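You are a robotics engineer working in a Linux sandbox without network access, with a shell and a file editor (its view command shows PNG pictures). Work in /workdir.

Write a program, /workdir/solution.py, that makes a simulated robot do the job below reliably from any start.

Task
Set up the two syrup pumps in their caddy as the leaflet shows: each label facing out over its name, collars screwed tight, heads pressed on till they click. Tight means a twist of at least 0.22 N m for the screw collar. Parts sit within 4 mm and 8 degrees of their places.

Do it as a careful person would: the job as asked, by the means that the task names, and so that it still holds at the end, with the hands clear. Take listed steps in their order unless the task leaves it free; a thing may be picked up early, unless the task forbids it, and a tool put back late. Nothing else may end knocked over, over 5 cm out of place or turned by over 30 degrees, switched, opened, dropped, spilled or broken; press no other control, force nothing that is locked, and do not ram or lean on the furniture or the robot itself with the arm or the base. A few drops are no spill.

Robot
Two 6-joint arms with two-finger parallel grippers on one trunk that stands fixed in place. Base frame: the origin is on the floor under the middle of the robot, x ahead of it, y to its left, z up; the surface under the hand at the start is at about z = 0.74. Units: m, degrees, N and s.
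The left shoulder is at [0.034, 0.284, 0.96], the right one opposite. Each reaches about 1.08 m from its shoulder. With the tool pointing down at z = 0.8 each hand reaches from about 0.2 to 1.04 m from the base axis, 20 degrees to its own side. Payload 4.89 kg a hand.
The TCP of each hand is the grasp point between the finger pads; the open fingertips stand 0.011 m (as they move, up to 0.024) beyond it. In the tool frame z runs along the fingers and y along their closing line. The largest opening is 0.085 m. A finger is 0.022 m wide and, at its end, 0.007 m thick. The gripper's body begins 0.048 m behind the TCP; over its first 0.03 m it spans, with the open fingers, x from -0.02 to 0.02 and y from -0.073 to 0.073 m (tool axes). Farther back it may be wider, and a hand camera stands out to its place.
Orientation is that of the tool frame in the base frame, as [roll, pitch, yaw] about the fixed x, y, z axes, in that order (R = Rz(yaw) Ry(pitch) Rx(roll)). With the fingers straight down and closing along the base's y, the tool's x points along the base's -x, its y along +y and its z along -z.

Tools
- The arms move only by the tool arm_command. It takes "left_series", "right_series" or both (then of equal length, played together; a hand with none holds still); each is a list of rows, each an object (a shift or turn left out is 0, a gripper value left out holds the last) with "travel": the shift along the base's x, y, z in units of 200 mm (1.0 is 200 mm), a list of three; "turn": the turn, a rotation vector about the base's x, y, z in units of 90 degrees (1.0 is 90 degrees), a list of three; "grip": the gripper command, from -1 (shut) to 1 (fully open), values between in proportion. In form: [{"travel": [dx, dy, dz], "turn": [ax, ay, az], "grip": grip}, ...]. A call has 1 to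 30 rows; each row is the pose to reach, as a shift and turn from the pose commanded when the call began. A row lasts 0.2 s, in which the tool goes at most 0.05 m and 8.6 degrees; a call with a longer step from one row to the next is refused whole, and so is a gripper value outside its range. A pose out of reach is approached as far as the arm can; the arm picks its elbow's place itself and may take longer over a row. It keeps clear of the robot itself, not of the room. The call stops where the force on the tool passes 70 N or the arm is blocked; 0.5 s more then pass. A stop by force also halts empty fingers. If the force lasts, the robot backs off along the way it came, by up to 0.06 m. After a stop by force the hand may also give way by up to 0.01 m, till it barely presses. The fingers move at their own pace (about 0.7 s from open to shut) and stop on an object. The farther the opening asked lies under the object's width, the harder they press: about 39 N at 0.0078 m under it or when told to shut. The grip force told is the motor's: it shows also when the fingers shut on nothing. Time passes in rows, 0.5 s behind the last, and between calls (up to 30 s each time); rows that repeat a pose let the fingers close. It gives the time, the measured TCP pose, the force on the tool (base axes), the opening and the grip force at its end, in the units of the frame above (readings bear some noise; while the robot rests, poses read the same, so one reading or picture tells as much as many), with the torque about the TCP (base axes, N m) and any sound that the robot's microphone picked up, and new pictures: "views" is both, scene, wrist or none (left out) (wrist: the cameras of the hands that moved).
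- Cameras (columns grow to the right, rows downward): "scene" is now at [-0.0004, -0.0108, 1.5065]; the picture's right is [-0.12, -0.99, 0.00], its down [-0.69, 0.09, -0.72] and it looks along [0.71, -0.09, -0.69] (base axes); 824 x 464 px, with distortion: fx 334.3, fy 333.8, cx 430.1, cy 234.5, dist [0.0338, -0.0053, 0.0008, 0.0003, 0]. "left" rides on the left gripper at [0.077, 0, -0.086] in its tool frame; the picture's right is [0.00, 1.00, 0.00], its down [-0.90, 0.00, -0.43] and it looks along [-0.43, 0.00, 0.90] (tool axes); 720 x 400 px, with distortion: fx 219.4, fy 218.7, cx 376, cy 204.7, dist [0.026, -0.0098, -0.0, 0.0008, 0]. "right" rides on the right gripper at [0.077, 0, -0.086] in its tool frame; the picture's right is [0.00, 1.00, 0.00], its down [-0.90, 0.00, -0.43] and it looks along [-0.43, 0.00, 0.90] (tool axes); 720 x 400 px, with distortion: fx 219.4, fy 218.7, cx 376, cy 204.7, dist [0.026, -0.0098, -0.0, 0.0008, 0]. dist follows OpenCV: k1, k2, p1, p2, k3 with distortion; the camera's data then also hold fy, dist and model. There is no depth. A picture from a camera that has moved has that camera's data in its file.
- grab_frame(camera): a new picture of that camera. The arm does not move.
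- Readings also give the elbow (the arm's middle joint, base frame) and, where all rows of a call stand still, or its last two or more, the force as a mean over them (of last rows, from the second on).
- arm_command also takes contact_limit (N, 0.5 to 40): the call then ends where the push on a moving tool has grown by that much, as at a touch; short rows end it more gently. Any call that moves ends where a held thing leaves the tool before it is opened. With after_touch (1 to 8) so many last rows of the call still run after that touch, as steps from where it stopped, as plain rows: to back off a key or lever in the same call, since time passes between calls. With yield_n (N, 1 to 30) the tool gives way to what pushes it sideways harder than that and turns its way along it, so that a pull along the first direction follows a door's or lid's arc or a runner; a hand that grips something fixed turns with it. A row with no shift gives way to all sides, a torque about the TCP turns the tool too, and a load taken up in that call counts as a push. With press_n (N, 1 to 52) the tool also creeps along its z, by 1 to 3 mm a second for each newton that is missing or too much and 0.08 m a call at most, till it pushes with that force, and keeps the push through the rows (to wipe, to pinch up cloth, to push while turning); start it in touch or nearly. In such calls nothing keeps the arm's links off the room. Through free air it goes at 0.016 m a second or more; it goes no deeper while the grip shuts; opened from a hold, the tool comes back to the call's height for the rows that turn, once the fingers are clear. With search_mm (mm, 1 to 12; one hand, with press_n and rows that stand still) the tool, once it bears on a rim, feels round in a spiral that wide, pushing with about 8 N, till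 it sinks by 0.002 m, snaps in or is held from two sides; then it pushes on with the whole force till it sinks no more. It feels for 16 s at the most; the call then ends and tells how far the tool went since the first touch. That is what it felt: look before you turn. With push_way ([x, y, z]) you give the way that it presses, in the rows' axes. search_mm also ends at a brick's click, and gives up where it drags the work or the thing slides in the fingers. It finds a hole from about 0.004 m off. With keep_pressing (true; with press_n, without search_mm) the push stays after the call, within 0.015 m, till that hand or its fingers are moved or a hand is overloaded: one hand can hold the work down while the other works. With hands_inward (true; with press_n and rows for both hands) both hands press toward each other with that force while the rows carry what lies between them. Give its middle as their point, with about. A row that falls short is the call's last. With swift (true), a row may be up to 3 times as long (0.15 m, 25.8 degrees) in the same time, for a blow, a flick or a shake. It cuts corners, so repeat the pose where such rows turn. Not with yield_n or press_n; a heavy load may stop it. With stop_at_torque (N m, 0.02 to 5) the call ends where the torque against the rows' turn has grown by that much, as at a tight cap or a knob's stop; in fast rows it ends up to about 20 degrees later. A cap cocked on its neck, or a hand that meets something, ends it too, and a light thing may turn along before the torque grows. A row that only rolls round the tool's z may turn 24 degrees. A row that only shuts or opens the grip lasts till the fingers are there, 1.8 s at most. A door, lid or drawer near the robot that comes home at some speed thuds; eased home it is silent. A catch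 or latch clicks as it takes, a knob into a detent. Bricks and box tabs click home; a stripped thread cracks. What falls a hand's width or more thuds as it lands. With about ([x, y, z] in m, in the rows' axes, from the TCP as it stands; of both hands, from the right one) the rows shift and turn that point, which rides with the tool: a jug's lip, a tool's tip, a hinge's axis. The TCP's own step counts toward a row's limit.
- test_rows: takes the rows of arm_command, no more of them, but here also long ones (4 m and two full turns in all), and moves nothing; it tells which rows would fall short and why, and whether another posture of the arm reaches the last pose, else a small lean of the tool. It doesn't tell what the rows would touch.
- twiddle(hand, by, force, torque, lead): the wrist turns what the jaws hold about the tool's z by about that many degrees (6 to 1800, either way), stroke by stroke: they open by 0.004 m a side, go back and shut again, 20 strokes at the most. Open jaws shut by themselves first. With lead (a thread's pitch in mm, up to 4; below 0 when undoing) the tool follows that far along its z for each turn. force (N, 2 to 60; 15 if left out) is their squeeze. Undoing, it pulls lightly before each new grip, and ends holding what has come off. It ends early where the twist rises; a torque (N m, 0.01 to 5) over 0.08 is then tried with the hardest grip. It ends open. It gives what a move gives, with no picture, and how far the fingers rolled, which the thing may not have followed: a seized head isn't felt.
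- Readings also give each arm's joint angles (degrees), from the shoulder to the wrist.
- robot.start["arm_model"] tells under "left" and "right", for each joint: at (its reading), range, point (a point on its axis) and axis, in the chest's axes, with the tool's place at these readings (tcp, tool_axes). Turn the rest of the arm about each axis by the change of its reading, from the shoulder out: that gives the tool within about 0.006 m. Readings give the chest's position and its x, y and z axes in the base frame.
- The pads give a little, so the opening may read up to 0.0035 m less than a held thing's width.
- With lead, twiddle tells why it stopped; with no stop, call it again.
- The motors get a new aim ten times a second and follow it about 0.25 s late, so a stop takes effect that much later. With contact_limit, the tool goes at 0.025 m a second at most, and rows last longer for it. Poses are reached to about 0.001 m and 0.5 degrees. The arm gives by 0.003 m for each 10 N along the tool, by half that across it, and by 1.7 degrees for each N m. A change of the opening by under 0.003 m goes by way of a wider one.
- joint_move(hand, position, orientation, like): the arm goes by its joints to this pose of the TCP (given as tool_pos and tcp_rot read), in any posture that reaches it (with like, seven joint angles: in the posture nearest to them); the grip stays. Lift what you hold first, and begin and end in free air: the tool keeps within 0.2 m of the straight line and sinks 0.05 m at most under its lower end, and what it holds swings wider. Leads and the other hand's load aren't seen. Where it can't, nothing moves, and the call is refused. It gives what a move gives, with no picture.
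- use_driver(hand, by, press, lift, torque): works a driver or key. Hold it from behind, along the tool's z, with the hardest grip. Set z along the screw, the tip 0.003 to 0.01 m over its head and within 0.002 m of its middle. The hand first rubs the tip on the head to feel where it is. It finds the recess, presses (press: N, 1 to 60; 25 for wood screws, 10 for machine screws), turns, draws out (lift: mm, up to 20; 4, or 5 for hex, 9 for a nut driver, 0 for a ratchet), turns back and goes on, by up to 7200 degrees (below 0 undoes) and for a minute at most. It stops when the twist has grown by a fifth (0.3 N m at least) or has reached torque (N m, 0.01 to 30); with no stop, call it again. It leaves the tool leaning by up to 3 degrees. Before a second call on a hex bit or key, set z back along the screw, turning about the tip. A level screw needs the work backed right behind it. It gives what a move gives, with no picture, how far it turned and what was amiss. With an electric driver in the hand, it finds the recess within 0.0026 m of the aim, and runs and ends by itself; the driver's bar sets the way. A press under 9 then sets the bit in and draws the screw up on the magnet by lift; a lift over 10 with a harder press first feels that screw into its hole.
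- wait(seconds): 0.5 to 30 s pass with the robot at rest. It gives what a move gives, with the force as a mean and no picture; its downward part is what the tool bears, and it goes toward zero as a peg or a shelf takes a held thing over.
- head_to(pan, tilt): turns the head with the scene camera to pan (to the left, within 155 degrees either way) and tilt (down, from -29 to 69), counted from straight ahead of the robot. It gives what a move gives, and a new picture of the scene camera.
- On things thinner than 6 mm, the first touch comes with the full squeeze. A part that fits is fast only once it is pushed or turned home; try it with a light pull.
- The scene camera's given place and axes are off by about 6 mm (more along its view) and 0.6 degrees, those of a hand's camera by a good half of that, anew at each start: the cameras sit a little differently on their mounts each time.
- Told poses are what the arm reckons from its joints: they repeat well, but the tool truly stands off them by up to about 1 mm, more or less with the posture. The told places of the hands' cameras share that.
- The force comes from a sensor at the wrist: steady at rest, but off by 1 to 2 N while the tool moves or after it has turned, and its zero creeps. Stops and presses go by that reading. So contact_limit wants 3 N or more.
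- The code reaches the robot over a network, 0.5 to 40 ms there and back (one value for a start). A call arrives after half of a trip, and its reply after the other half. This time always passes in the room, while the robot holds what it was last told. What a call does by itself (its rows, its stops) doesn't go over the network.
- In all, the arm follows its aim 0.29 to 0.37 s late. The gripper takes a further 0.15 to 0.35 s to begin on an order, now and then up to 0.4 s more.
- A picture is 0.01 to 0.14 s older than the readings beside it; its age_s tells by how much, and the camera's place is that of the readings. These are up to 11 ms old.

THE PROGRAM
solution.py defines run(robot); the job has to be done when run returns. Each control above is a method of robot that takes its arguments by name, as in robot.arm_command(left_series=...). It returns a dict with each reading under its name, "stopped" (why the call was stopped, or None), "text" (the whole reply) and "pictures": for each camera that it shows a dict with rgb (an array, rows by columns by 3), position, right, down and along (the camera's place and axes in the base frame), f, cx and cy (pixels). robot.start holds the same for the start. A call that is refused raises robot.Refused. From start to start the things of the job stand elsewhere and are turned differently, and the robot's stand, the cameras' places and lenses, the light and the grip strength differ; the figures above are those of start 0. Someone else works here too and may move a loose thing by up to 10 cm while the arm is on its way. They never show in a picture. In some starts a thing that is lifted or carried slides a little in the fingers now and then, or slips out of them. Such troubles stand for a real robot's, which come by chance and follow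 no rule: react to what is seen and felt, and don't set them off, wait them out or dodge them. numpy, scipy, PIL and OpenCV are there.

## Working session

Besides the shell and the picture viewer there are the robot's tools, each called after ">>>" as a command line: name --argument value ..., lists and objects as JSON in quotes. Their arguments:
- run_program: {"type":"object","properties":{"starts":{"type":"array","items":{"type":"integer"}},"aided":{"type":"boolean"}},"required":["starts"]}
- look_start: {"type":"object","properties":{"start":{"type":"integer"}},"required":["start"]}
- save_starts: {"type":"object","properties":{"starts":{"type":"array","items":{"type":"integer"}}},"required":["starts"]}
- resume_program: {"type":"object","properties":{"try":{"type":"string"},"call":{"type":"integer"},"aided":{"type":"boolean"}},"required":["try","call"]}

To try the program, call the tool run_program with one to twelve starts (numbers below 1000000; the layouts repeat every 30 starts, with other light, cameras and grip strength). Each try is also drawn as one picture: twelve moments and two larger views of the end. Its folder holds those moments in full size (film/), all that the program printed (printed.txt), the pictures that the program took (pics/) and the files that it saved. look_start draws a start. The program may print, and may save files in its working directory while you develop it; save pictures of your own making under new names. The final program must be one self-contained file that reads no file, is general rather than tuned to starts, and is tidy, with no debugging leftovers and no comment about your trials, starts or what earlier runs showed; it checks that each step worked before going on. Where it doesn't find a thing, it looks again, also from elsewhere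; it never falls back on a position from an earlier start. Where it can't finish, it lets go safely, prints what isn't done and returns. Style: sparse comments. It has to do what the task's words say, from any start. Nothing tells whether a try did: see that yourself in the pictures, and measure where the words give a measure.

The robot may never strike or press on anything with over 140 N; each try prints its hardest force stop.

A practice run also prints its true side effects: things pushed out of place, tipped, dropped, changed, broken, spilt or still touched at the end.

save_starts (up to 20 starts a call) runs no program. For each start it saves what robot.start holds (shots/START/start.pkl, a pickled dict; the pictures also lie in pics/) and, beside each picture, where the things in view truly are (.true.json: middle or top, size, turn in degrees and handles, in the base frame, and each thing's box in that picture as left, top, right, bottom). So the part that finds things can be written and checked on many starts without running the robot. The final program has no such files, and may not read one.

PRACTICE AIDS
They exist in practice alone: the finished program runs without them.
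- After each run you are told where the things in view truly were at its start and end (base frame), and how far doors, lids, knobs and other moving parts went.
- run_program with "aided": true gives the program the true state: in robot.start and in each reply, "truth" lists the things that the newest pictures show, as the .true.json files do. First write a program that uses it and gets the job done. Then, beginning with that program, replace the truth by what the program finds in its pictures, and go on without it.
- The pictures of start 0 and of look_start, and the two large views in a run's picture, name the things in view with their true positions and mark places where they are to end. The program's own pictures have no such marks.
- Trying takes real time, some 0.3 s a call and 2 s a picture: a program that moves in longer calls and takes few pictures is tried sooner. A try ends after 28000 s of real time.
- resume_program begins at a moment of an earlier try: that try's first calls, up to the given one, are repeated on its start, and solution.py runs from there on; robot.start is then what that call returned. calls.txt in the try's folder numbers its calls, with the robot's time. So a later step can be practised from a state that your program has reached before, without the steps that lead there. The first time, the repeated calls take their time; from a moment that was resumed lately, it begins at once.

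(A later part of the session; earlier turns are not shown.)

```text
truly, at the start (base frame, m): syrup caddy middle [0.859, 0.039, 0.762], turned 151.0 degrees; drip catcher middle [0.652, 0.123, 0.748], turned -41.0 degrees; lime syrup bottle middle [0.813, -0.128, 0.806], turned -100.0 degrees; pump barrel middle [0.925, 0.299, 0.753], turned 136.0 degrees; pump plunger middle [0.847, 0.257, 0.792], turned -98.0 degrees; mango syrup bottle middle [0.697, -0.221, 0.806], turned -62.0 degrees; pump barrel middle [0.852, 0.299, 0.753], turned 139.0 degrees; pump plunger middle [0.785, 0.265, 0.792], turned -98.0 degrees; screw collar middle [0.588, -0.248, 0.756], turned -72.0 degrees; pump head middle [0.744, -0.315, 0.752], turned 86.0 degrees; screw collar middle [0.903, -0.246, 0.756], turned 100.0 degrees; pump head middle [0.826, -0.284, 0.752], turned 7.0 degrees; coffee press middle [0.655, -0.425, 0.757], turned -90.0 degrees; red tape gun middle [0.774, 0.469, 0.769], turned 10.0 degrees; blue brewing cup middle [0.77, -0.425, 0.77], turned -90.0 degrees; drying stand middle [0.878, 0.253, 0.803], turned -98.0 degrees
truly, at the end (base frame, m): syrup caddy middle [0.845, 0.044, 0.762], turned 129.0 degrees; drip catcher middle [0.869, 0.063, 0.756], turned -51.0 degrees; lime syrup bottle middle [0.853, -0.015, 0.814], turned 128.0 degrees; pump barrel middle [0.853, -0.014, 0.829], turned 130.0 degrees; pump plunger middle [0.847, 0.257, 0.792], turned -98.0 degrees; mango syrup bottle middle [0.789, 0.064, 0.814], turned 128.0 degrees; pump barrel middle [0.852, 0.299, 0.753], turned 139.0 degrees; pump plunger middle [0.785, 0.265, 0.792], turned -98.0 degrees; screw collar middle [0.588, -0.248, 0.756], turned -72.0 degrees; pump head middle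 [0.744, -0.315, 0.752], turned 86.0 degrees; screw collar middle [0.903, -0.246, 0.756], turned 100.0 degrees; pump head middle [0.826, -0.284, 0.752], turned 7.0 degrees; drying stand middle [0.878, 0.253, 0.803], turned -98.0 degrees; red tape gun middle [0.774, 0.469, 0.769], turned 10.0 degrees; red filter lid middle [0.66, -0.52, 0.753], turned -90.0 degrees; gold filter saucer middle [0.675, -0.629, 0.751], turned -82.0 degrees
truly, parts that move: brown carton right bottom flap turns from 90 (shut) to 0 (open) degrees: -0 at the start, -0 to -0 on the way, -0 at the end; brown carton back bottom flap turns from 90 (shut) to 0 (open) degrees: 0 at the start, 0 to 0 on the way, 0 at the end; brown carton right wall turns from 90 (shut) to 0 (open) degrees: 2 at the start, 2 to 2 on the way, 2 at the end; brown carton right top flap turns from 90 (shut) to 0 (open) degrees: -0 at the start, -0 to -0 on the way, -0 at the end; brown carton back top flap turns from 90 (shut) to 0 (open) degrees: 0 at the start, 0 to 0 on the way, 0 at the end
row 1 steps farther than a row can; nothing moved
row 1 steps farther than a row can; nothing moved
row 1 steps farther than a row can; nothing moved
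row 1 steps farther than a row can; nothing moved
row 1 steps farther than a row can; nothing moved
row 1 steps farther than a row can; nothing moved
row 1 steps farther than a row can; nothing moved
row 1 steps farther than a row can; nothing moved
row 1 steps farther than a row can; nothing moved
row 1 steps farther than a row can; nothing moved
row 1 steps farther than a row can; nothing moved
row 1 steps farther than a row can; nothing moved
row 1 steps farther than a row can; nothing moved
row 1 steps farther than a row can; nothing moved
not done: barrel on mango
not done: plunger on lime
not done: plunger on mango
not done: collar on lime
not done: collar on mango
not done: head on lime
not done: head on mango

start 64: the program crashed; ended at 155 s after 64 calls; force stops 0; side effects: none; picture: runs/015_start64/film.png
truly, at the start (base frame, m): syrup caddy middle [0.881, 0.033, 0.762], turned 86.0 degrees; drip catcher middle [0.652, 0.019, 0.748], turned 84.0 degrees; lime syrup bottle middle [0.642, -0.256, 0.806], turned 97.0 degrees; pump barrel middle [0.936, 0.293, 0.75], turned -123.0 degrees; pump plunger middle [0.725, 0.293, 0.792], turned -91.0 degrees; mango syrup bottle middle [0.865, -0.201, 0.806], turned -118.0 degrees; pump barrel middle [0.636, 0.221, 0.75], turned -61.0 degrees; pump plunger middle [0.663, 0.294, 0.792], turned -91.0 degrees; screw collar middle [0.723, -0.234, 0.756], turned 85.0 degrees; pump head middle [0.752, -0.156, 0.752], turned -114.0 degrees; screw collar middle [0.974, -0.28, 0.756], turned -128.0 degrees; pump head middle [0.647, -0.16, 0.752], turned 121.0 degrees; drying stand middle [0.756, 0.293, 0.803], turned -91.0 degrees; red tape gun middle [0.774, 0.469, 0.769], turned 10.0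 degrees; brown carton right bottom flap middle [0.66, 0.67, 0.744], turned to -0.0 degrees (shut 90.0, open 0.0); brown carton right wall middle [0.75, 0.67, 0.744], turned to 2.0 degrees (shut 90.0, open 0.0)
truly, at the end (base frame, m): syrup caddy middle [0.848, 0.06, 0.762], turned 86.0 degrees; drip catcher middle [0.651, 0.019, 0.748], turned 83.0 degrees; lime syrup bottle middle [0.642, -0.256, 0.806], turned 97.0 degrees; pump barrel middle [0.936, 0.293, 0.75], turned -123.0 degrees; pump plunger middle [0.725, 0.293, 0.792], turned -91.0 degrees; mango syrup bottle middle [0.865, -0.201, 0.806], turned -118.0 degrees; pump barrel middle [0.636, 0.221, 0.75], turned -61.0 degrees; pump plunger middle [0.663, 0.294, 0.792], turned -91.0 degrees; screw collar middle [0.723, -0.234, 0.756], turned 85.0 degrees; pump head middle [0.752, -0.156, 0.752], turned -114.0 degrees; screw collar middle [0.974, -0.28, 0.756], turned -128.0 degrees; pump head middle [0.647, -0.16, 0.752], turned 121.0 degrees; drying stand middle [0.756, 0.293, 0.803], turned -91.0 degrees; syrup pump leaflet middle [1.086, 0.067, 0.873], turned -91.0 degrees; red filter lid middle [0.66, -0.52, 0.753], turned -90.0 degrees; gold filter saucer middle [0.676, -0.629, 0.751], turned -82.0 degrees
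truly, parts that move: brown carton right bottom flap turns from 90 (shut) to 0 (open) degrees: -0 at the start, -0 to -0 on the way, -0 at the end; brown carton right wall turns from 90 (shut) to 0 (open) degrees: 2 at the start, 2 to 2 on the way, 2 at the end; brown carton back bottom flap turns from 90 (shut) to 0 (open) degrees: 0 at the start, 0 to 0 on the way, 0 at the end; brown carton right top flap turns from 90 (shut) to 0 (open) degrees: -0 at the start, -0 to -0 on the way, -0 at the end
the catcher slipped out of the fingers
Traceback (most recent call last):
  File "solution.py", line 1844, in run
    _run(log)
    ~~~~^^^^^
  File "solution.py", line 1728, in run
    job.work()
    ~~~~~~~~^^
  File "solution.py", line 1711, in work
    self.advance(*steps[0])
    ~~~~~~~~~~~~^^^^^^^^^^^
  File "solution.py", line 1809, in traced
    return f(self, *a, **k)
  File "solution.py", line 1682, in advance
    self.find_lost()
    ~~~~~~~~~~~~~~^^
  File "solution.py", line 1351, in find_lost
    self.find(self.lost[0])
    ~~~~~~~~~^^^^^^^^^^^^^^
  File "solution.py", line 1809, in traced
    return f(self, *a, **k)
  File "solution.py", line 1328, in find
    score, found = self.spot(thing, views)
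                   ~~~~~~~~~^^^^^^^^^^^^^^
  File "solution.py", line 1400, in spot
    sightings, (kind, support) = [super().spot(thing, views)], self.open_steps()[0]
                                  ~~~~~~~~~~~~^^^^^^^^^^^^^^
  File "solution.py", line 1321, in spot
    found = views and search(thing.kind, RESTS[thing.kind], views, self.others(thing, *self.lost, *load),
                      ~~~~~~^^^^^^^^^^^^^^^^^^^^^^^^^^^^^^^^^^^^^^^^^^^^^^^^^^^^^^^^^^^^^^^^^^^^^^^^^^^^^
TypeError: _trace.<locals>.search() got an unexpected keyword argument 'solids'

start 65: the program crashed; ended at 271 s after 122 calls; force stops 0; side effects: none; picture: runs/015_start65/film.png
truly, at the start (base frame, m): syrup caddy middle [0.793, -0.057, 0.762], turned -19.0 degrees; drip catcher middle [0.592, -0.118, 0.748], turned -93.0 degrees; lime syrup bottle middle [0.786, -0.258, 0.806], turned -81.0 degrees; pump barrel middle [0.842, 0.172, 0.753], turned -61.0 degrees; pump plunger middle [0.773, 0.125, 0.792], turned -102.0 degrees; mango syrup bottle middle [0.768, -0.385, 0.806], turned -177.0 degrees; pump barrel middle [0.661, 0.166, 0.75], turned 174.0 degrees; pump plunger middle [0.712, 0.138, 0.792], turned -102.0 degrees; screw collar middle [0.897, -0.364, 0.756], turned -126.0 degrees; pump head middle [0.585, -0.254, 0.752], turned 54.0 degrees; screw collar middle [0.669, -0.241, 0.756], turned -9.0 degrees; pump head middle [0.616, -0.381, 0.752], turned 33.0 degrees; red tape gun middle [0.724, 0.369, 0.769], turned 10.0 degrees; blue brewing cup middle [0.72, -0.525, 0.77], turned -90.0 degrees; drying stand middle [0.803, 0.119, 0.803], turned -102.0 degrees; brown carton right bottom flap middle [0.61, 0.57, 0.744], turned to -0.0 degrees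 (shut 90.0, open 0.0)
truly, at the end (base frame, m): syrup caddy middle [0.793, -0.057, 0.762], turned -19.0 degrees; drip catcher middle [0.783, -0.085, 0.756], turned -19.0 degrees; lime syrup bottle middle [0.756, -0.011, 0.814], turned -19.0 degrees; pump barrel middle [0.845, 0.166, 0.754], turned -64.0 degrees; pump plunger middle [0.773, 0.125, 0.792], turned -102.0 degrees; mango syrup bottle middle [0.851, -0.044, 0.814], turned -20.0 degrees; pump barrel middle [0.756, -0.011, 0.829], turned 120.0 degrees; pump plunger middle [0.712, 0.138, 0.792], turned -102.0 degrees; screw collar middle [0.897, -0.364, 0.756], turned -126.0 degrees; pump head middle [0.585, -0.254, 0.752], turned 54.0 degrees; screw collar middle [0.669, -0.241, 0.756], turned -9.0 degrees; pump head middle [0.616, -0.381, 0.752], turned 33.0 degrees; drying stand middle [0.803, 0.119, 0.803], turned -102.0 degrees; red tape gun middle [0.724, 0.369, 0.769], turned 10.0 degrees; syrup pump leaflet middle [1.067, -0.044, 0.873], turned -94.0 degrees; coffee press middle [0.605, -0.525, 0.757], turned -90.0 degrees
truly, parts that move: brown carton right bottom flap turns from 90 (shut) to 0 (open) degrees: -0 at the start, -0 to -0 on the way, -0 at the end; brown carton back bottom flap turns from 90 (shut) to 0 (open) degrees: 0 at the start, 0 to 0 on the way, 0 at the end; brown carton front bottom flap turns from 90 (shut) to 0 (open) degrees: 0 at the start, 0 to 0 on the way, 0 at the end; brown carton right wall turns from 90 (shut) to 0 (open) degrees: 2 at the start, 2 to 2 on the way, 2 at the end; brown carton back top flap turns from 90 (shut) to 0 (open) degrees: 0 at the start, 0 to 0 on the way, 0 at the end; brown carton right top flap turns from 90 (shut) to 0 (open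) degrees: -0 at the start, -0 to -0 on the way, -0 at the end
the fingers missed the barrel
Traceback (most recent call last):
  File "solution.py", line 1844, in run
    _run(log)
    ~~~~^^^^^
  File "solution.py", line 1728, in run
    job.work()
    ~~~~~~~~^^
  File "solution.py", line 1711, in work
    self.advance(*steps[0])
    ~~~~~~~~~~~~^^^^^^^^^^^
  File "solution.py", line 1809, in traced
    return f(self, *a, **k)
  File "solution.py", line 1682, in advance
    self.find_lost()
    ~~~~~~~~~~~~~~^^
  File "solution.py", line 1351, in find_lost
    self.find(self.lost[0])
    ~~~~~~~~~^^^^^^^^^^^^^^
  File "solution.py", line 1809, in traced
    return f(self, *a, **k)
  File "solution.py", line 1328, in find
    score, found = self.spot(thing, views)
                   ~~~~~~~~~^^^^^^^^^^^^^^
  File "solution.py", line 1400, in spot
    sightings, (kind, support) = [super().spot(thing, views)], self.open_steps()[0]
                                  ~~~~~~~~~~~~^^^^^^^^^^^^^^
  File "solution.py", line 1321, in spot
    found = views and search(thing.kind, RESTS[thing.kind], views, self.others(thing, *self.lost, *load),
                      ~~~~~~^^^^^^^^^^^^^^^^^^^^^^^^^^^^^^^^^^^^^^^^^^^^^^^^^^^^^^^^^^^^^^^^^^^^^^^^^^^^^
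TypeError: _trace.<locals>.search() got an unexpected keyword argument 'solids'

start 68: the program ran to its end; ended at 683 s after 334 calls; force stops 0; side effects: none; picture: runs/015_start68/film.png
truly, at the start (base frame, m): syrup caddy middle [0.863, 0.071, 0.762], turned 1.0 degrees; drip catcher middle [0.651, 0.139, 0.748], turned -3.0 degrees; lime syrup bottle middle [0.713, -0.088, 0.806], turned 9.0 degrees; pump barrel middle [0.608, 0.263, 0.75], turned 171.0 degrees; pump plunger middle [0.77, 0.289, 0.792], turned -90.0 degrees; mango syrup bottle middle [0.889, -0.232, 0.806], turned 58.0 degrees; pump barrel middle [0.856, 0.404, 0.75], turned -63.0 degrees; pump plunger middle [0.708, 0.289, 0.792], turned -90.0 degrees; screw collar middle [0.715, -0.231, 0.756], turned 162.0 degrees; pump head middle [0.794, -0.204, 0.752], turned 153.0 degrees; screw collar middle [0.627, -0.176, 0.756], turned -54.0 degrees; pump head middle [0.882, -0.132, 0.752], turned -160.0 degrees; coffee press middle [0.655, -0.375, 0.757], turned -90.0 degrees; blue brewing cup middle [0.77, -0.375, 0.77], turned -90.0 degrees; coffee glass middle [0.89, -0.375, 0.783], turned -90.0 degrees; red filter lid middle [0.66, -0.47, 0.753], turned -90.0 degrees
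truly, at the end (base frame, m): syrup caddy middle [0.863, 0.071, 0.762], turned 1.0 degrees; drip catcher middle [0.863, 0.041, 0.756], turned 1.0 degrees; lime syrup bottle middle [0.812, 0.101, 0.814], turned -5.0 degrees; pump barrel middle [0.812, 0.102, 0.829], turned -170.0 degrees; pump plunger middle [0.813, 0.102, 0.886], turned -97.0 degrees; mango syrup bottle middle [0.913, 0.103, 0.814], turned -4.0 degrees; pump barrel middle [0.912, 0.102, 0.829], turned -21.0 degrees; pump plunger middle [0.913, 0.102, 0.886], turned -96.0 degrees; screw collar middle [0.912, 0.103, 0.883], turned 148.0 degrees; pump head middle [0.813, 0.079, 0.932], turned 1.0 degrees; screw collar middle [0.812, 0.101, 0.883], turned -69.0 degrees; pump head middle [0.913, 0.079, 0.933], turned 0.0 degrees; gold filter saucer middle [0.675, -0.579, 0.751], turned -82.0 degrees; red filter lid middle [0.66, -0.47, 0.753], turned -90.0 degrees; blue filter saucer middle [0.669, -0.693, 0.751], turned -75.0 degrees
truly, parts that move: brown carton right bottom flap turns from 90 (shut) to 0 (open) degrees: -0 at the start, -0 to -0 on the way, -0 at the end; brown carton right wall turns from 90 (shut) to 0 (open) degrees: 2 at the start, 2 to 2 on the way, 2 at the end; brown carton right top flap turns from 90 (shut) to 0 (open) degrees: -0 at the start, -0 to -0 on the way, -0 at the end

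start 69: the program ran to its end; ended at 353 s after 139 calls; force stops 0; side effects: none; picture: runs/015_start69/film.png
truly, at the start (base frame, m): syrup caddy middle [0.839, -0.03, 0.762], turned -90.0 degrees; drip catcher middle [0.669, 0.049, 0.748], turned -26.0 degrees; lime syrup bottle middle [0.927, -0.195, 0.806], turned 174.0 degrees; pump barrel middle [0.823, 0.259, 0.753], turned 155.0 degrees; pump plunger middle [0.764, 0.19, 0.792], turned -90.0 degrees; mango syrup bottle middle [0.801, -0.208, 0.806], turned 136.0 degrees; pump barrel middle [0.98, 0.114, 0.75], turned 45.0 degrees; pump plunger middle [0.702, 0.19, 0.792], turned -90.0 degrees; screw collar middle [0.949, 0.048, 0.756], turned 14.0 degrees; pump head middle [0.617, -0.39, 0.752], turned 16.0 degrees; screw collar middle [0.691, -0.094, 0.756], turned 130.0 degrees; pump head middle [0.692, -0.175, 0.752], turned 86.0 degrees; drying stand middle [0.795, 0.19, 0.803], turned -90.0 degrees; red tape gun middle [0.774, 0.419, 0.769], turned 10.0 degrees; coffee press middle [0.655, -0.475, 0.757], turned -90.0 degrees; blue brewing cup middle [0.77, -0.475, 0.77], turned -90.0 degrees
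truly, at the end (base frame, m): syrup caddy middle [0.839, -0.03, 0.762], turned -90.0 degrees; drip catcher middle [0.811, -0.028, 0.76], turned -90.0 degrees; lime syrup bottle middle [0.871, 0.02, 0.814], turned -90.0 degrees; pump barrel middle [0.87, 0.019, 0.829], turned 97.0 degrees; pump plunger middle [0.764, 0.19, 0.792], turned -90.0 degrees; mango syrup bottle middle [0.87, -0.081, 0.814], turned -90.0 degrees; pump barrel middle [0.98, 0.114, 0.75], turned 45.0 degrees; pump plunger middle [0.702, 0.19, 0.792], turned -90.0 degrees; screw collar middle [0.949, 0.048, 0.756], turned 14.0 degrees; pump head middle [0.617, -0.39, 0.752], turned 16.0 degrees; screw collar middle [0.691, -0.094, 0.756], turned 130.0 degrees; pump head middle [0.692, -0.175, 0.752], turned 86.0 degrees; drying stand middle [0.795, 0.19, 0.803], turned -90.0 degrees; red tape gun middle [0.774, 0.419, 0.769], turned 10.0 degrees; red filter lid middle [0.66, -0.57, 0.753], turned -90.0 degrees; coffee press middle [0.655, -0.475, 0.757], turned -90.0 degrees
truly, parts that move: brown carton back bottom flap turns from 90 (shut) to 0 (open) degrees: 0 at the start, 0 to 0 on the way, 0 at the end; brown carton right bottom flap turns from 90 (shut) to 0 (open) degrees: -0 at the start, -0 to -0 on the way, -0 at the end; brown carton back top flap turns from 90 (shut) to 0 (open) degrees: 0 at the start, 0 to 0 on the way, 0 at the end; brown carton right wall turns from 90 (shut) to 0 (open) degrees: 2 at the start, 2 to 2 on the way, 2 at the end; brown carton right top flap turns from 90 (shut) to 0 (open) degrees: -0 at the start, -0 to -0 on the way, -0 at the end
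row 1 steps farther than a row can; nothing moved
row 1 steps farther than a row can; nothing moved
row 1 steps farther than a row can; nothing moved
row 1 steps farther than a row can; nothing moved
row 1 steps farther than a row can; nothing moved
row 1 steps farther than a row can; nothing moved
row 1 steps farther than a row can; nothing moved
row 1 steps farther than a row can; nothing moved
row 1 steps farther than a row can; nothing moved
row 1 steps farther than a row can; nothing moved
row 1 steps farther than a row can; nothing moved
row 1 steps farther than a row can; nothing moved
row 1 steps farther than a row can; nothing moved
row 1 steps farther than a row can; nothing moved
not done: barrel on mango
not done: plunger on lime
not done: plunger on mango
not done: collar on lime
not done: collar on mango
not done: head on lime
not done: head on mango

start 25: the program crashed; ended at 124 s after 49 calls; force stops 0; side effects: none; picture: runs/015_start25/film.png
truly, at the start (base frame, m): syrup caddy middle [0.718, -0.05, 0.762], turned -91.0 degrees; drip catcher middle [0.549, -0.083, 0.748], turned -172.0 degrees; lime syrup bottle middle [0.655, -0.272, 0.806], turned -63.0 degrees; pump barrel middle [0.875, 0.136, 0.75], turned 7.0 degrees; pump plunger middle [0.637, 0.147, 0.792], turned -77.0 degrees; mango syrup bottle middle [0.851, -0.063, 0.806], turned -106.0 degrees; pump barrel middle [0.669, 0.214, 0.75], turned -91.0 degrees; pump plunger middle [0.577, 0.133, 0.792], turned -77.0 degrees; screw collar middle [0.594, -0.178, 0.756], turned 87.0 degrees; pump head middle [0.561, -0.329, 0.752], turned -21.0 degrees; screw collar middle [0.847, -0.214, 0.756], turned -14.0 degrees; pump head middle [0.776, -0.333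, 0.752], turned 62.0 degrees; blue brewing cup middle [0.67, -0.475, 0.77], turned -90.0 degrees; coffee press middle [0.555, -0.475, 0.757], turned -90.0 degrees; red tape gun middle [0.674, 0.419, 0.769], turned 10.0 degrees; coffee glass middle [0.79, -0.475, 0.783], turned -90.0 degrees
truly, at the end (base frame, m): syrup caddy middle [0.718, -0.05, 0.762], turned -91.0 degrees; drip catcher middle [0.574, -0.081, 0.756], turned -152.0 degrees; lime syrup bottle middle [0.655, -0.272, 0.806], turned -63.0 degrees; pump barrel middle [0.875, 0.136, 0.75], turned 7.0 degrees; pump plunger middle [0.637, 0.147, 0.792], turned -77.0 degrees; mango syrup bottle middle [0.851, -0.063, 0.806], turned -106.0 degrees; pump barrel middle [0.669, 0.214, 0.75], turned -91.0 degrees; pump plunger middle [0.577, 0.133, 0.792], turned -77.0 degrees; screw collar middle [0.594, -0.178, 0.756], turned 87.0 degrees; pump head middle [0.561, -0.329, 0.752], turned -21.0 degrees; screw collar middle [0.847, -0.214, 0.756], turned -14.0 degrees; pump head middle [0.776, -0.333, 0.752], turned 62.0 degrees; drying stand middle [0.668, 0.153, 0.803], turned -77.0 degrees; brown carton back bottom flap middle [0.556, 0.65, 0.751], turned to 0.0 degrees (shut 90.0, open 0.0); brown carton right bottom flap middle [0.56, 0.62, 0.744], turned to -0.0 degrees (shut 90.0, open 0.0); syrup pump leaflet middle [1.04, 0.031, 0.873], turned -91.0 degrees
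truly, parts that move: brown carton back bottom flap turns from 90 (shut) to 0 (open) degrees: 0 at the start, 0 to 0 on the way, 0 at the end; brown carton right bottom flap turns from 90 (shut) to 0 (open) degrees: -0 at the start, -0 to -0 on the way, -0 at the end; brown carton back wall turns from 90 (shut) to 0 (open) degrees: 178 at the start, 178 to 178 on the way, 178 at the end
the catcher slipped out of the fingers
Traceback (most recent call last):
  File "solution.py", line 1844, in run
    _run(log)
    ~~~~^^^^^
  File "solution.py", line 1728, in run
    job.work()
    ~~~~~~~~^^
  File "solution.py", line 1711, in work
    self.advance(*steps[0])
    ~~~~~~~~~~~~^^^^^^^^^^^
  File "solution.py", line 1809, in traced
    return f(self, *a, **k)
  File "solution.py", line 1682, in advance
    self.find_lost()
    ~~~~~~~~~~~~~~^^
  File "solution.py", line 1351, in find_lost
    self.find(self.lost[0])
    ~~~~~~~~~^^^^^^^^^^^^^^
  File "solution.py", line 1809, in traced
    return f(self, *a, **k)
  File "solution.py", line 1328, in find
    score, found = self.spot(thing, views)
                   ~~~~~~~~~^^^^^^^^^^^^^^
  File "solution.py", line 1400, in spot
    sightings, (kind, support) = [super().spot(thing, views)], self.open_steps()[0]
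                                  ~~~~~~~~~~~~^^^^^^^^^^^^^^
  File "solution.py", line 1321, in spot
    found = views and search(thing.kind, RESTS[thing.kind], views, self.others(thing, *self.lost, *load),
                      ~~~~~~^^^^^^^^^^^^^^^^^^^^^^^^^^^^^^^^^^^^^^^^^^^^^^^^^^^^^^^^^^^^^^^^^^^^^^^^^^^^^
TypeError: _trace.<locals>.search() got an unexpected keyword argument 'solids'

start 24: the program crashed; ended at 190 s after 82 calls; force stops 0; side effects: none; picture: runs/015_start24/film.png
truly, at the start (base frame, m): syrup caddy middle [0.768, -0.073, 0.762], turned 55.0 degrees; drip catcher middle [0.578, -0.049, 0.748], turned -61.0 degrees; lime syrup bottle middle [0.755, -0.295, 0.806], turned -59.0 degrees; pump barrel middle [0.722, 0.068, 0.753], turned -71.0 degrees; pump plunger middle [0.718, 0.11, 0.792], turned -87.0 degrees; mango syrup bottle middle [0.856, -0.381, 0.806], turned -51.0 degrees; pump barrel middle [0.809, 0.211, 0.75], turned -93.0 degrees; pump plunger middle [0.656, 0.106, 0.792], turned -87.0 degrees; screw collar middle [0.842, -0.278, 0.756], turned -108.0 degrees; pump head middle [0.613, -0.235, 0.752], turned -92.0 degrees; screw collar middle [0.578, -0.316, 0.756], turned -68.0 degrees; pump head middle [0.693, -0.378, 0.752], turned 72.0 degrees; drying stand middle [0.749, 0.111, 0.803], turned -87.0 degrees; red tape gun middle [0.674, 0.369, 0.769], turned 10.0 degrees; blue brewing cup middle [0.67, -0.525, 0.77], turned -90.0 degrees
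truly, at the end (base frame, m): syrup caddy middle [0.768, -0.073, 0.762], turned 55.0 degrees; drip catcher middle [0.792, -0.091, 0.756], turned -125.0 degrees; lime syrup bottle middle [0.714, -0.096, 0.814], turned 54.0 degrees; pump barrel middle [0.722, 0.068, 0.753], turned -71.0 degrees; pump plunger middle [0.718, 0.11, 0.792], turned -87.0 degrees; mango syrup bottle middle [0.909, -0.307, 0.769], turned -22.0 degrees; pump barrel middle [0.809, 0.211, 0.75], turned -93.0 degrees; pump plunger middle [0.656, 0.106, 0.792], turned -87.0 degrees; screw collar middle [0.842, -0.278, 0.756], turned -108.0 degrees; pump head middle [0.613, -0.235, 0.752], turned -92.0 degrees; screw collar middle [0.578, -0.316, 0.756], turned -68.0 degrees; pump head middle [0.693, -0.378, 0.752], turned 72.0 degrees; coffee glass middle [0.79, -0.525, 0.783], turned -90.0 degrees; coffee glass middle [0.785, -0.615, 0.783], turned -90.0 degrees; blue brewing cup middle [0.67, -0.525, 0.77], turned -90.0 degrees; brown carton back bottom flap middle [0.556, 0.6, 0.751], turned to 0.0 degrees (shut 90.0, open 0.0)
truly, parts that move: brown carton back bottom flap turns from 90 (shut) to 0 (open) degrees: 0 at the start, 0 to 0 on the way, 0 at the end; brown carton right bottom flap turns from 90 (shut) to 0 (open) degrees: -0 at the start, -0 to -0 on the way, -0 at the end; brown carton front bottom flap turns from 90 (shut) to 0 (open) degrees: 0 at the start, 0 to 0 on the way, 0 at the end; brown carton back wall turns from 90 (shut) to 0 (open) degrees: 178 at the start, 178 to 178 on the way, 178 at the end; brown carton right wall turns from 90 (shut) to 0 (open) degrees: 2 at the start, 2 to 2 on the way, 2 at the end; brown carton right top flap turns from 90 (shut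) to 0 (open) degrees: -0 at the start, -0 to -0 on the way, -0 at the end; brown carton back top flap turns from 90 (shut) to 0 (open) degrees: 0 at the start, 0 to 0 on the way, 0 at the end
the mango slipped out of the fingers
Traceback (most recent call last):
  File "solution.py", line 1844, in run
    _run(log)
    ~~~~^^^^^
  File "solution.py", line 1728, in run
    job.work()
    ~~~~~~~~^^
  File "solution.py", line 1711, in work
    self.advance(*steps[0])
    ~~~~~~~~~~~~^^^^^^^^^^^
  File "solution.py", line 1809, in traced
    return f(self, *a, **k)
  File "solution.py", line 1682, in advance
    self.find_lost()
    ~~~~~~~~~~~~~~^^
  File "solution.py", line 1351, in find_lost
    self.find(self.lost[0])
    ~~~~~~~~~^^^^^^^^^^^^^^
  File "solution.py", line 1809, in traced
    return f(self, *a, **k)
  File "solution.py", line 1328, in find
    score, found = self.spot(thing, views)
                   ~~~~~~~~~^^^^^^^^^^^^^^
  File "solution.py", line 1400, in spot
    sightings, (kind, support) = [super().spot(thing, views)], self.open_steps()[0]
                                  ~~~~~~~~~~~~^^^^^^^^^^^^^^
  File "solution.py", line 1321, in spot
    found = views and search(thing.kind, RESTS[thing.kind], views, self.others(thing, *self.lost, *load),
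                      ~~~~~~^^^^^^^^^^^^^^^^^^^^^^^^^^^^^^^^^^^^^^^^^^^^^^^^^^^^^^^^^^^^^^^^^^^^^^^^^^^^^
TypeError: _trace.<locals>.search() got an unexpected keyword argument 'solids'

start 75: the program ran to its end; ended at 342 s after 159 calls; force stops 0; side effects: none; picture: runs/015_start75/film.png
truly, at the start (base frame, m): syrup caddy middle [0.898, 0.081, 0.762], turned -75.0 degrees; drip catcher middle [0.725, 0.095, 0.748], turned 73.0 degrees; lime syrup bottle middle [0.967, -0.281, 0.806], turned 66.0 degrees; pump barrel middle [0.68, 0.331, 0.75], turned 100.0 degrees; pump plunger middle [0.764, 0.24, 0.792], turned -90.0 degrees; mango syrup bottle middle [0.955, -0.166, 0.806], turned 120.0 degrees; pump barrel middle [0.925, 0.308, 0.75], turned 14.0 degrees; pump plunger middle [0.702, 0.24, 0.792], turned -90.0 degrees; screw collar middle [0.629, -0.029, 0.756], turned 128.0 degrees; pump head middle [0.841, -0.171, 0.752], turned -65.0 degrees; screw collar middle [0.759, -0.176, 0.756], turned 5.0 degrees; pump head middle [0.767, -0.252, 0.752], turned -71.0 degrees; red tape gun middle [0.774, 0.469, 0.769], turned 10.0 degrees; drying stand middle [0.795, 0.24, 0.803], turned -90.0 degrees; coffee press middle [0.655, -0.425, 0.757], turned -90.0 degrees; blue brewing cup middle [0.77, -0.425, 0.77], turned -90.0 degrees
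truly, at the end (base frame, m): syrup caddy middle [0.857, 0.082, 0.762], turned -99.0 degrees; drip catcher middle [0.827, 0.086, 0.756], turned 81.0 degrees; lime syrup bottle middle [0.896, 0.126, 0.814], turned -100.0 degrees; pump barrel middle [0.895, 0.127, 0.829], turned 111.0 degrees; pump plunger middle [0.764, 0.24, 0.792], turned -90.0 degrees; mango syrup bottle middle [0.879, 0.028, 0.814], turned -99.0 degrees; pump barrel middle [0.925, 0.308, 0.75], turned 14.0 degrees; pump plunger middle [0.702, 0.24, 0.792], turned -90.0 degrees; screw collar middle [0.629, -0.029, 0.756], turned 128.0 degrees; pump head middle [0.841, -0.171, 0.752], turned -65.0 degrees; screw collar middle [0.759, -0.176, 0.756], turned 5.0 degrees; pump head middle [0.767, -0.252, 0.752], turned -71.0 degrees; drying stand middle [0.795, 0.24, 0.803], turned -90.0 degrees; red tape gun middle [0.774, 0.469, 0.769], turned 10.0 degrees; red filter lid middle [0.66, -0.52, 0.753], turned -90.0 degrees; gold filter saucer middle [0.675, -0.629, 0.751], turned -82.0 degrees
truly, parts that move: brown carton right bottom flap turns from 90 (shut) to 0 (open) degrees: -0 at the start, -0 to -0 on the way, -0 at the end; brown carton back bottom flap turns from 90 (shut) to 0 (open) degrees: 0 at the start, 0 to 0 on the way, 0 at the end; brown carton back top flap turns from 90 (shut) to 0 (open) degrees: 0 at the start, 0 to 0 on the way, 0 at the end; brown carton right top flap turns from 90 (shut) to 0 (open) degrees: -0 at the start, -0 to -0 on the way, -0 at the end; brown carton right wall turns from 90 (shut) to 0 (open) degrees: 2 at the start, 2 to 2 on the way, 2 at the end
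row 1 steps farther than a row can; nothing moved
row 1 steps farther than a row can; nothing moved
row 1 steps farther than a row can; nothing moved
row 1 steps farther than a row can; nothing moved
row 1 steps farther than a row can; nothing moved
row 1 steps farther than a row can; nothing moved
row 1 steps farther than a row can; nothing moved
row 1 steps farther than a row can; nothing moved
row 1 steps farther than a row can; nothing moved
row 1 steps farther than a row can; nothing moved
row 1 steps farther than a row can; nothing moved
row 1 steps farther than a row can; nothing moved
row 1 steps farther than a row can; nothing moved
row 1 steps farther than a row can; nothing moved
not done: barrel on mango
not done: plunger on lime
not done: plunger on mango
not done: collar on lime
not done: collar on mango
not done: head on lime
not done: head on mango

start 87: the program crashed; ended at 314 s after 142 calls; force stops 0; side effects: none; picture: runs/015_start87/film.png
truly, at the start (base frame, m): syrup caddy middle [0.77, -0.007, 0.762], turned -80.0 degrees; drip catcher middle [0.695, -0.297, 0.748], turned 168.0 degrees; lime syrup bottle middle [0.832, -0.314, 0.806], turned -59.0 degrees; pump barrel middle [0.906, 0.045, 0.75], turned -8.0 degrees; pump plunger middle [0.751, 0.218, 0.792], turned -89.0 degrees; mango syrup bottle middle [0.824, -0.175, 0.806], turned 75.0 degrees; pump barrel middle [0.669, 0.312, 0.75], turned 125.0 degrees; pump plunger middle [0.689, 0.217, 0.792], turned -89.0 degrees; screw collar middle [0.681, -0.183, 0.756], turned 115.0 degrees; pump head middle [0.582, -0.202, 0.752], turned 61.0 degrees; screw collar middle [0.908, -0.076, 0.756], turned -90.0 degrees; pump head middle [0.909, -0.161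, 0.752], turned -176.0 degrees; red tape gun middle [0.724, 0.419, 0.769], turned 10.0 degrees; coffee press middle [0.605, -0.475, 0.757], turned -90.0 degrees; blue brewing cup middle [0.72, -0.475, 0.77], turned -90.0 degrees; drying stand middle [0.782, 0.218, 0.803], turned -89.0 degrees
truly, at the end (base frame, m): syrup caddy middle [0.77, -0.007, 0.762], turned -80.0 degrees; drip catcher middle [0.74, -0.013, 0.756], turned 100.0 degrees; lime syrup bottle middle [0.791, 0.047, 0.814], turned -80.0 degrees; pump barrel middle [0.791, 0.047, 0.829], turned 40.0 degrees; pump plunger middle [0.751, 0.218, 0.792], turned -89.0 degrees; mango syrup bottle middle [0.809, -0.051, 0.814], turned -80.0 degrees; pump barrel middle [0.58, 0.178, 0.75], turned 167.0 degrees; pump plunger middle [0.689, 0.217, 0.792], turned -89.0 degrees; screw collar middle [0.681, -0.183, 0.756], turned 115.0 degrees; pump head middle [0.582, -0.202, 0.752], turned 61.0 degrees; screw collar middle [0.908, -0.076, 0.756], turned -90.0 degrees; pump head middle [0.909, -0.161, 0.752], turned -176.0 degrees; drying stand middle [0.782, 0.218, 0.803], turned -89.0 degrees; red tape gun middle [0.724, 0.419, 0.769], turned 10.0 degrees; red filter lid middle [0.61, -0.57, 0.753], turned -90.0 degrees; coffee press middle [0.605, -0.475, 0.757], turned -90.0 degrees
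truly, parts that move: brown carton back bottom flap turns from 90 (shut) to 0 (open) degrees: 0 at the start, 0 to 0 on the way, 0 at the end; brown carton right bottom flap turns from 90 (shut) to 0 (open) degrees: -0 at the start, -0 to -0 on the way, -0 at the end; brown carton back top flap turns from 90 (shut) to 0 (open) degrees: 0 at the start, 0 to 0 on the way, 0 at the end; brown carton right top flap turns from 90 (shut) to 0 (open) degrees: -0 at the start, -0 to -0 on the way, -0 at the end; brown carton right wall turns from 90 (shut) to 0 (open) degrees: 2 at the start, 2 to 2 on the way, 2 at the end
the barrel slipped out of the fingers
stopped in row 3 (left hand): the held thing left the tool; the commanded pose is now the measured one
Traceback (most recent call last):
  File "solution.py", line 1844, in run
    _run(log)
    ~~~~^^^^^
  File "solution.py", line 1728, in run
    job.work()
    ~~~~~~~~^^
  File "solution.py", line 1711, in work
    self.advance(*steps[0])
    ~~~~~~~~~~~~^^^^^^^^^^^
  File "solution.py", line 1809, in traced
    return f(self, *a, **k)
  File "solution.py", line 1682, in advance
    self.find_lost()
    ~~~~~~~~~~~~~~^^
  File "solution.py", line 1351, in find_lost
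    self.find(self.lost[0])
    ~~~~~~~~~^^^^^^^^^^^^^^
  File "solution.py", line 1809, in traced
    return f(self, *a, **k)
  File "solution.py", line 1328, in find
    score, found = self.spot(thing, views)
                   ~~~~~~~~~^^^^^^^^^^^^^^
  File "solution.py", line 1400, in spot
    sightings, (kind, support) = [super().spot(thing, views)], self.open_steps()[0]
                                  ~~~~~~~~~~~~^^^^^^^^^^^^^^
  File "solution.py", line 1321, in spot
    found = views and search(thing.kind, RESTS[thing.kind], views, self.others(thing, *self.lost, *load),
                      ~~~~~~^^^^^^^^^^^^^^^^^^^^^^^^^^^^^^^^^^^^^^^^^^^^^^^^^^^^^^^^^^^^^^^^^^^^^^^^^^^^^
TypeError: _trace.<locals>.search() got an unexpected keyword argument 'solids'
```

```bash
cd /workdir && ls && wc -l src/* && cat src/dev_log.py && cat src/f_arm.py
```

```text
build.sh
camlib.py
det.sh
dev.py
dims.py
e1.py
e2.py
e3.py
ed.py
explib.py
grip_fit.npz
grip_fit.py
logs.py
mont.py
old
pics
prof.py
replay.py
runs
shots
sim.py
slides.py
solution.py
src
start0
survey_exp.py
t1.py
t2.py
t3.py
t4.py
t4s.py
t5.py
t6.py
t7.py
t8.py
t9.py
tr.py
tt.sh
u1.py
u2.py
u3.py
u4.py
u5.py
u6.py
u7.py
u8.py
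u9.py
v1.py
v2.py
v3.py
v4.py
v5.py
v6.py
v7.py
v8.py
why.py
  150 src/a_geometry.py
  160 src/b_parts.py
  269 src/c_vision.py
  223 src/d_search.py
  112 src/dev_log.py
  235 src/e_plan.py
  121 src/f_arm.py
  200 src/g_table.py
  375 src/h_job.py
 1845 total


# ---- development only
import pickle, sys, time, traceback
_KIND={'syrup caddy':'caddy','drip catcher':'catcher','lime syrup bottle':'lime','mango syrup bottle':'mango','pump barrel':'barrel','pump plunger':'plunger','screw collar':'collar','pump head':'head','drying stand':'stand','syrup pump leaflet':'leaflet'}
_MID={'caddy':(0,0,22.5),'catcher':(0,0,8.5),'lime':(0,0,66),'mango':(0,0,66),'barrel':(0,0,67),'plunger':(0,0,46),'collar':(0,0,16.5),'head':(0,-23,12),'stand':(0,0,63),'leaflet':(0,0,132.5)}
np.set_printoptions(precision=1, suppress=True, linewidth=200)


class Logged:
    def __init__(self, robot, save=True):
        self.robot, self.start, self.Refused, self.n, self.truth, self.clock = robot, robot.start, robot.Refused, 0, [], 0
        self.out = open("log.pkl", "wb") if save else None
        self.text = open("trace.txt", "w") if save else sys.stdout
        self.note("start", {}, robot.start)

    def say(self, *a):
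        print(self.n, *a, file=self.text, flush=True)

    def note(self, name, args, reply):
        self.truth = reply.get("truth") or self.truth
        self.clock = reply.get("clock", self.clock)
        if self.out:
            reply = dict(reply)
            reply["pictures"] = {k: dict(p, rgb=cv2.imencode(".png", p["rgb"])[1]) for k, p in (reply.get("pictures") or {}).items()}
            pickle.dump((name, args, reply), self.out); self.out.flush()

    def __getattr__(self, name):
        def call(**args):
            r = getattr(self.robot, name)(**args)
            self.n += 1
            self.note(name, args, r)
            h = "left" if "left_series" in args or args.get("hand") == "left" else "right"
            if name != "grab_frame":
                who = [f.name for f in traceback.extract_stack(limit=5)[:-1] if f.name not in ("play", "traced")][-2:]
                self.say("  .", "/".join(who), h[0], r["clock"], np.array(r[h + "_tool_pos"]) * 1000, "F", np.array(r[h + "_force"]), "T", r[h + "_wrist_torque"], "g", round(r[h + "_finger_gap"] * 1000, 1), r[h + "_finger_force"], r.get("heard") or "", (r["stopped"] or "")[28:60])
            return r
        return call


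def _trace(log):
    G = globals()
    fit0 = G["fit"]

    def fit(thing, views, *a):
        out, q, seen = fit0(thing, views, *a)
        who = sys._getframe(1).f_code.co_name
        if who != "search" and (who != "look" or q < 0.45 * USUAL[thing.kind]):
            c = carry(out.pose, np.array(_MID[thing.kind]) * MM)
            T = [t for t in log.truth if _KIND.get(t["name"]) == thing.kind]
            t = T and min(T, key=lambda t: norm(c - t["centre"]))
            log.say("  fit", who, thing.kind, f"q {q:.2f} seen {seen:.0f} moved", (out.centre - thing.centre) * 1000, turn_between(thing.pose, out.pose),
                    *(("err", (c - t["centre"]) * 1000, f"yaw {wrap(yaw_of(out.pose) - t['yaw']):.0f} tilt {tilt_of(out.pose):.1f}/{t['tilt']}") if t else ()))
        return out, q, seen
    G["fit"] = fit
    search0 = G["search"]

    def search(kind, *a):
        r = search0(kind, *a)
        log.say("  search", kind, [(round(s, 2), (t.centre * 1000).round().tolist(), round(tilt_of(t.pose))) for s, t in [(float(s), t) for s, t in r[:3]]])
        return r
    G["search"] = search

    def wrap_method(name):
        f = getattr(Job, name)

        def traced(self, *a, **k):
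            show = lambda x: f"{x.kind}@{x.pose is not None and (x.centre * 1000).round()}" if isinstance(x, Thing) else f"{x.hand} {x.cost:.1f} tilt {180 - tilt_of(x.grasp.pose):.0f}" if isinstance(x, Move) else x if isinstance(x, str) else ""
            log.say(name.upper(), *map(show, a), f"t={log.clock}")
            if name == "advance" and log.out:
                for arm in self.arms.values(): arm.robot = None
                twin = copy.copy(self); twin.carving = None
                pickle.dump(_plain(twin), open(f"state{log.n}.pkl", "wb"))
                for arm in self.arms.values(): arm.robot = log
            try:
                return f(self, *a, **k)
            except Trouble as e:
                if name == "advance": log.say("TROUBLE", e)
                raise
        setattr(Job, name, traced)
    for name in ("advance", "grasp", "insert", "put_down", "screw", "find"):
        if hasattr(Job, name): wrap_method(name)


def _plain(job):
    T = job.things + [t for t in job.lost if t not in job.things] + [a.part for a in job.arms.values() if a.part]
    ix = lambda t: T.index(t) if t in T else None
    return dict(things=[(t.kind, t.pose, ix(t.support), t.home, t in job.things, t in job.lost) for t in T], edge=job.edge, hand=job.arm.hand,
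                clutter=[(b.pose, b.solids[0].half * 2000) for b in job.clutter],
                arms={h: (a.aim, a.mount, ix(a.part), a.hold, a.width) for h, a in job.arms.items()})


def _restore(job, S):
    T = [Thing(t[0], t[1]) for t in S["things"]]
    for t, s in zip(T, S["things"]): t.support, t.home = None if s[2] is None else T[s[2]], s[3]
    job.things, job.lost = ([t for t, s in zip(T, S["things"]) if s[k]] for k in (4, 5))
    job.edge, job.arm = S["edge"], job.arms[S["hand"]]
    job.clutter = [Thing("clutter", p, [Solid("glass", s[0], s[1], 0, s[2])]) for p, s in S["clutter"]]
    for h, a in job.arms.items():
        a.aim, a.mount, k, a.hold, a.width = S["arms"][h]; a.part = None if k is None else T[k]


_run, RESUME = run, None


def run(robot, save=True):
    log = Logged(robot, save)
    _trace(log)
    if RESUME: Job.explore = lambda self: _restore(self, pickle.loads(RESUME))
    t0 = time.process_time()
    _run(log)
    log.say(f"END t={log.clock} cpu={time.process_time() - t0:.0f}")


# ---------------------------------------------------------------- moving

class Astray(Trouble):
    """Things are not where they were thought to be."""

    def __init__(self, reason, *things):
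        super().__init__(reason)
        self.things = things


class Arm:
    """One arm: the pose last commanded, the newest readings and what its hand holds."""

    def __init__(self, robot, hand):
        self.robot, self.hand, self.reply = robot, hand, robot.start
        self.aim, self.mount = self.pose, CAMERA
        self.parking = shift([0.42, 0.57 * SIDE[hand], 1.1]) @ DOWN
        self.part = self.hold = self.first_hold = self.width = None
        self.sounds = ""

    def reading(self, name):
        return np.array(self.reply[f"{self.hand}_{name}"], float)

    @property
    def pose(self):
        turn = Rotation.from_euler("xyz", self.reading("tcp_rot"), degrees=True)
        return shift(self.reading("tool_pos")) @ spin(turn.as_rotvec(degrees=True))

    @property
    def opening(self):
        return float(np.clip(self.reading("finger_gap"), 0, FULL_OPENING))

    @property
    def held(self):
        return self.part and self.part.moved(self.pose @ self.hold)

    @property
    def clicked(self):
        return "snap" in self.sounds or "click" in self.sounds

    def row(self, pose, opening):
        row = {"travel": ((pose[:3, 3] - self.aim[:3, 3]) / 0.2).tolist(),
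               "turn": (turn_between(self.aim, pose) / 90).tolist()}
        if opening is not None:
            row["grip"] = float(np.clip(2 * opening / FULL_OPENING - 1, -1, 1))
        return row

    def play(self, poses, openings=(), **options):
        """Goes through the poses, the first of them with these openings. True where a limit asked for ended it."""
        steps = list(itertools.zip_longest(poses, openings))
        for first in range(0, len(steps), 22):
            some = steps[first:first + 22]
            way = [self.aim] + [pose for pose, _ in some]
            try:
                self.reply = self.robot.arm_command(**{f"{self.hand}_series": [self.row(*step) for step in some]}, **options)
            except self.robot.Refused as refusal:
                raise Trouble(str(refusal)) from refusal
            stop = self.reply["stopped"]
            self.sounds += str(self.reply.get("heard") or "")
            self.follow(way, stop)
            if self.part and self.opening < self.width - 0.005:
                part, self.part = self.held, None
                raise Astray(f"the {part.kind} slipped out of the fingers", part)
            if stop and "asked" not in stop:
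                raise Trouble(stop)
            if stop:
                return True
        return False

    def follow(self, way, stop):
        """Keeps track of the commanded pose, which the rows count from."""
        now = self.pose
        self.aim = way[-1]
        if stop and "on the row's line" in stop:
            self.aim = min((pose for a, b in zip(way, way[1:]) for pose in line(a, b, 0.0002, 0.2)),
                           key=lambda pose: np.hypot(apart(pose, now), norm(turn_between(pose, now)) * MM))
        elif stop:
            self.aim = now
        if apart(self.aim, now) > 0.015 or norm(turn_between(self.aim, now)) > 4:
            self.aim = now

    def move(self, pose, step=0.02, degrees=6.0):
        self.play(line(self.aim, pose, step, degrees))

    def feel(self, pose, step, force=4.0):
        """Goes straight to the pose; True where it touched something on the way."""
        return self.play(line(self.aim, pose, step), contact_limit=force)

    def grip(self, opening):
        self.play([self.aim] * 2, [opening])

    def look(self):
        """A picture from the hand, which has to be in free air."""
        self.play([self.aim], views="wrist")
        self.aim = blend(self.aim, self.pose, 0.3)
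        return self.view()

    def view(self):
        return View(self.reply["pictures"][self.hand], self.pose, self.mount, self.opening, self.held)

    def take(self, part, grasp):
        """Shuts the fingers on the part; False where they find nothing of its width."""
        self.grip(0)
        if abs(self.opening - grasp.width) > 0.004:
            return False
        # The pads centre and square the part along their closing line only.
        error = inv(self.pose) @ part.pose @ grasp.pose
        self.hold = shift(error[:3, 3] * [1, 0, 1]) @ spin(turn_between(at(), error) * Y) @ inv(grasp.pose)
        self.part, self.width, self.first_hold = part, self.opening, self.hold
        return True

    def let_go(self):
        part, self.part = self.held, None
        self.grip(self.width + SLACK)
        return part

    def twist(self, point):
        """Torque on the hand about the upright axis through the point."""
        return (self.reading("wrist_torque") + np.cross(self.pose[:3, 3] - point, self.reading("force")))[2]
```

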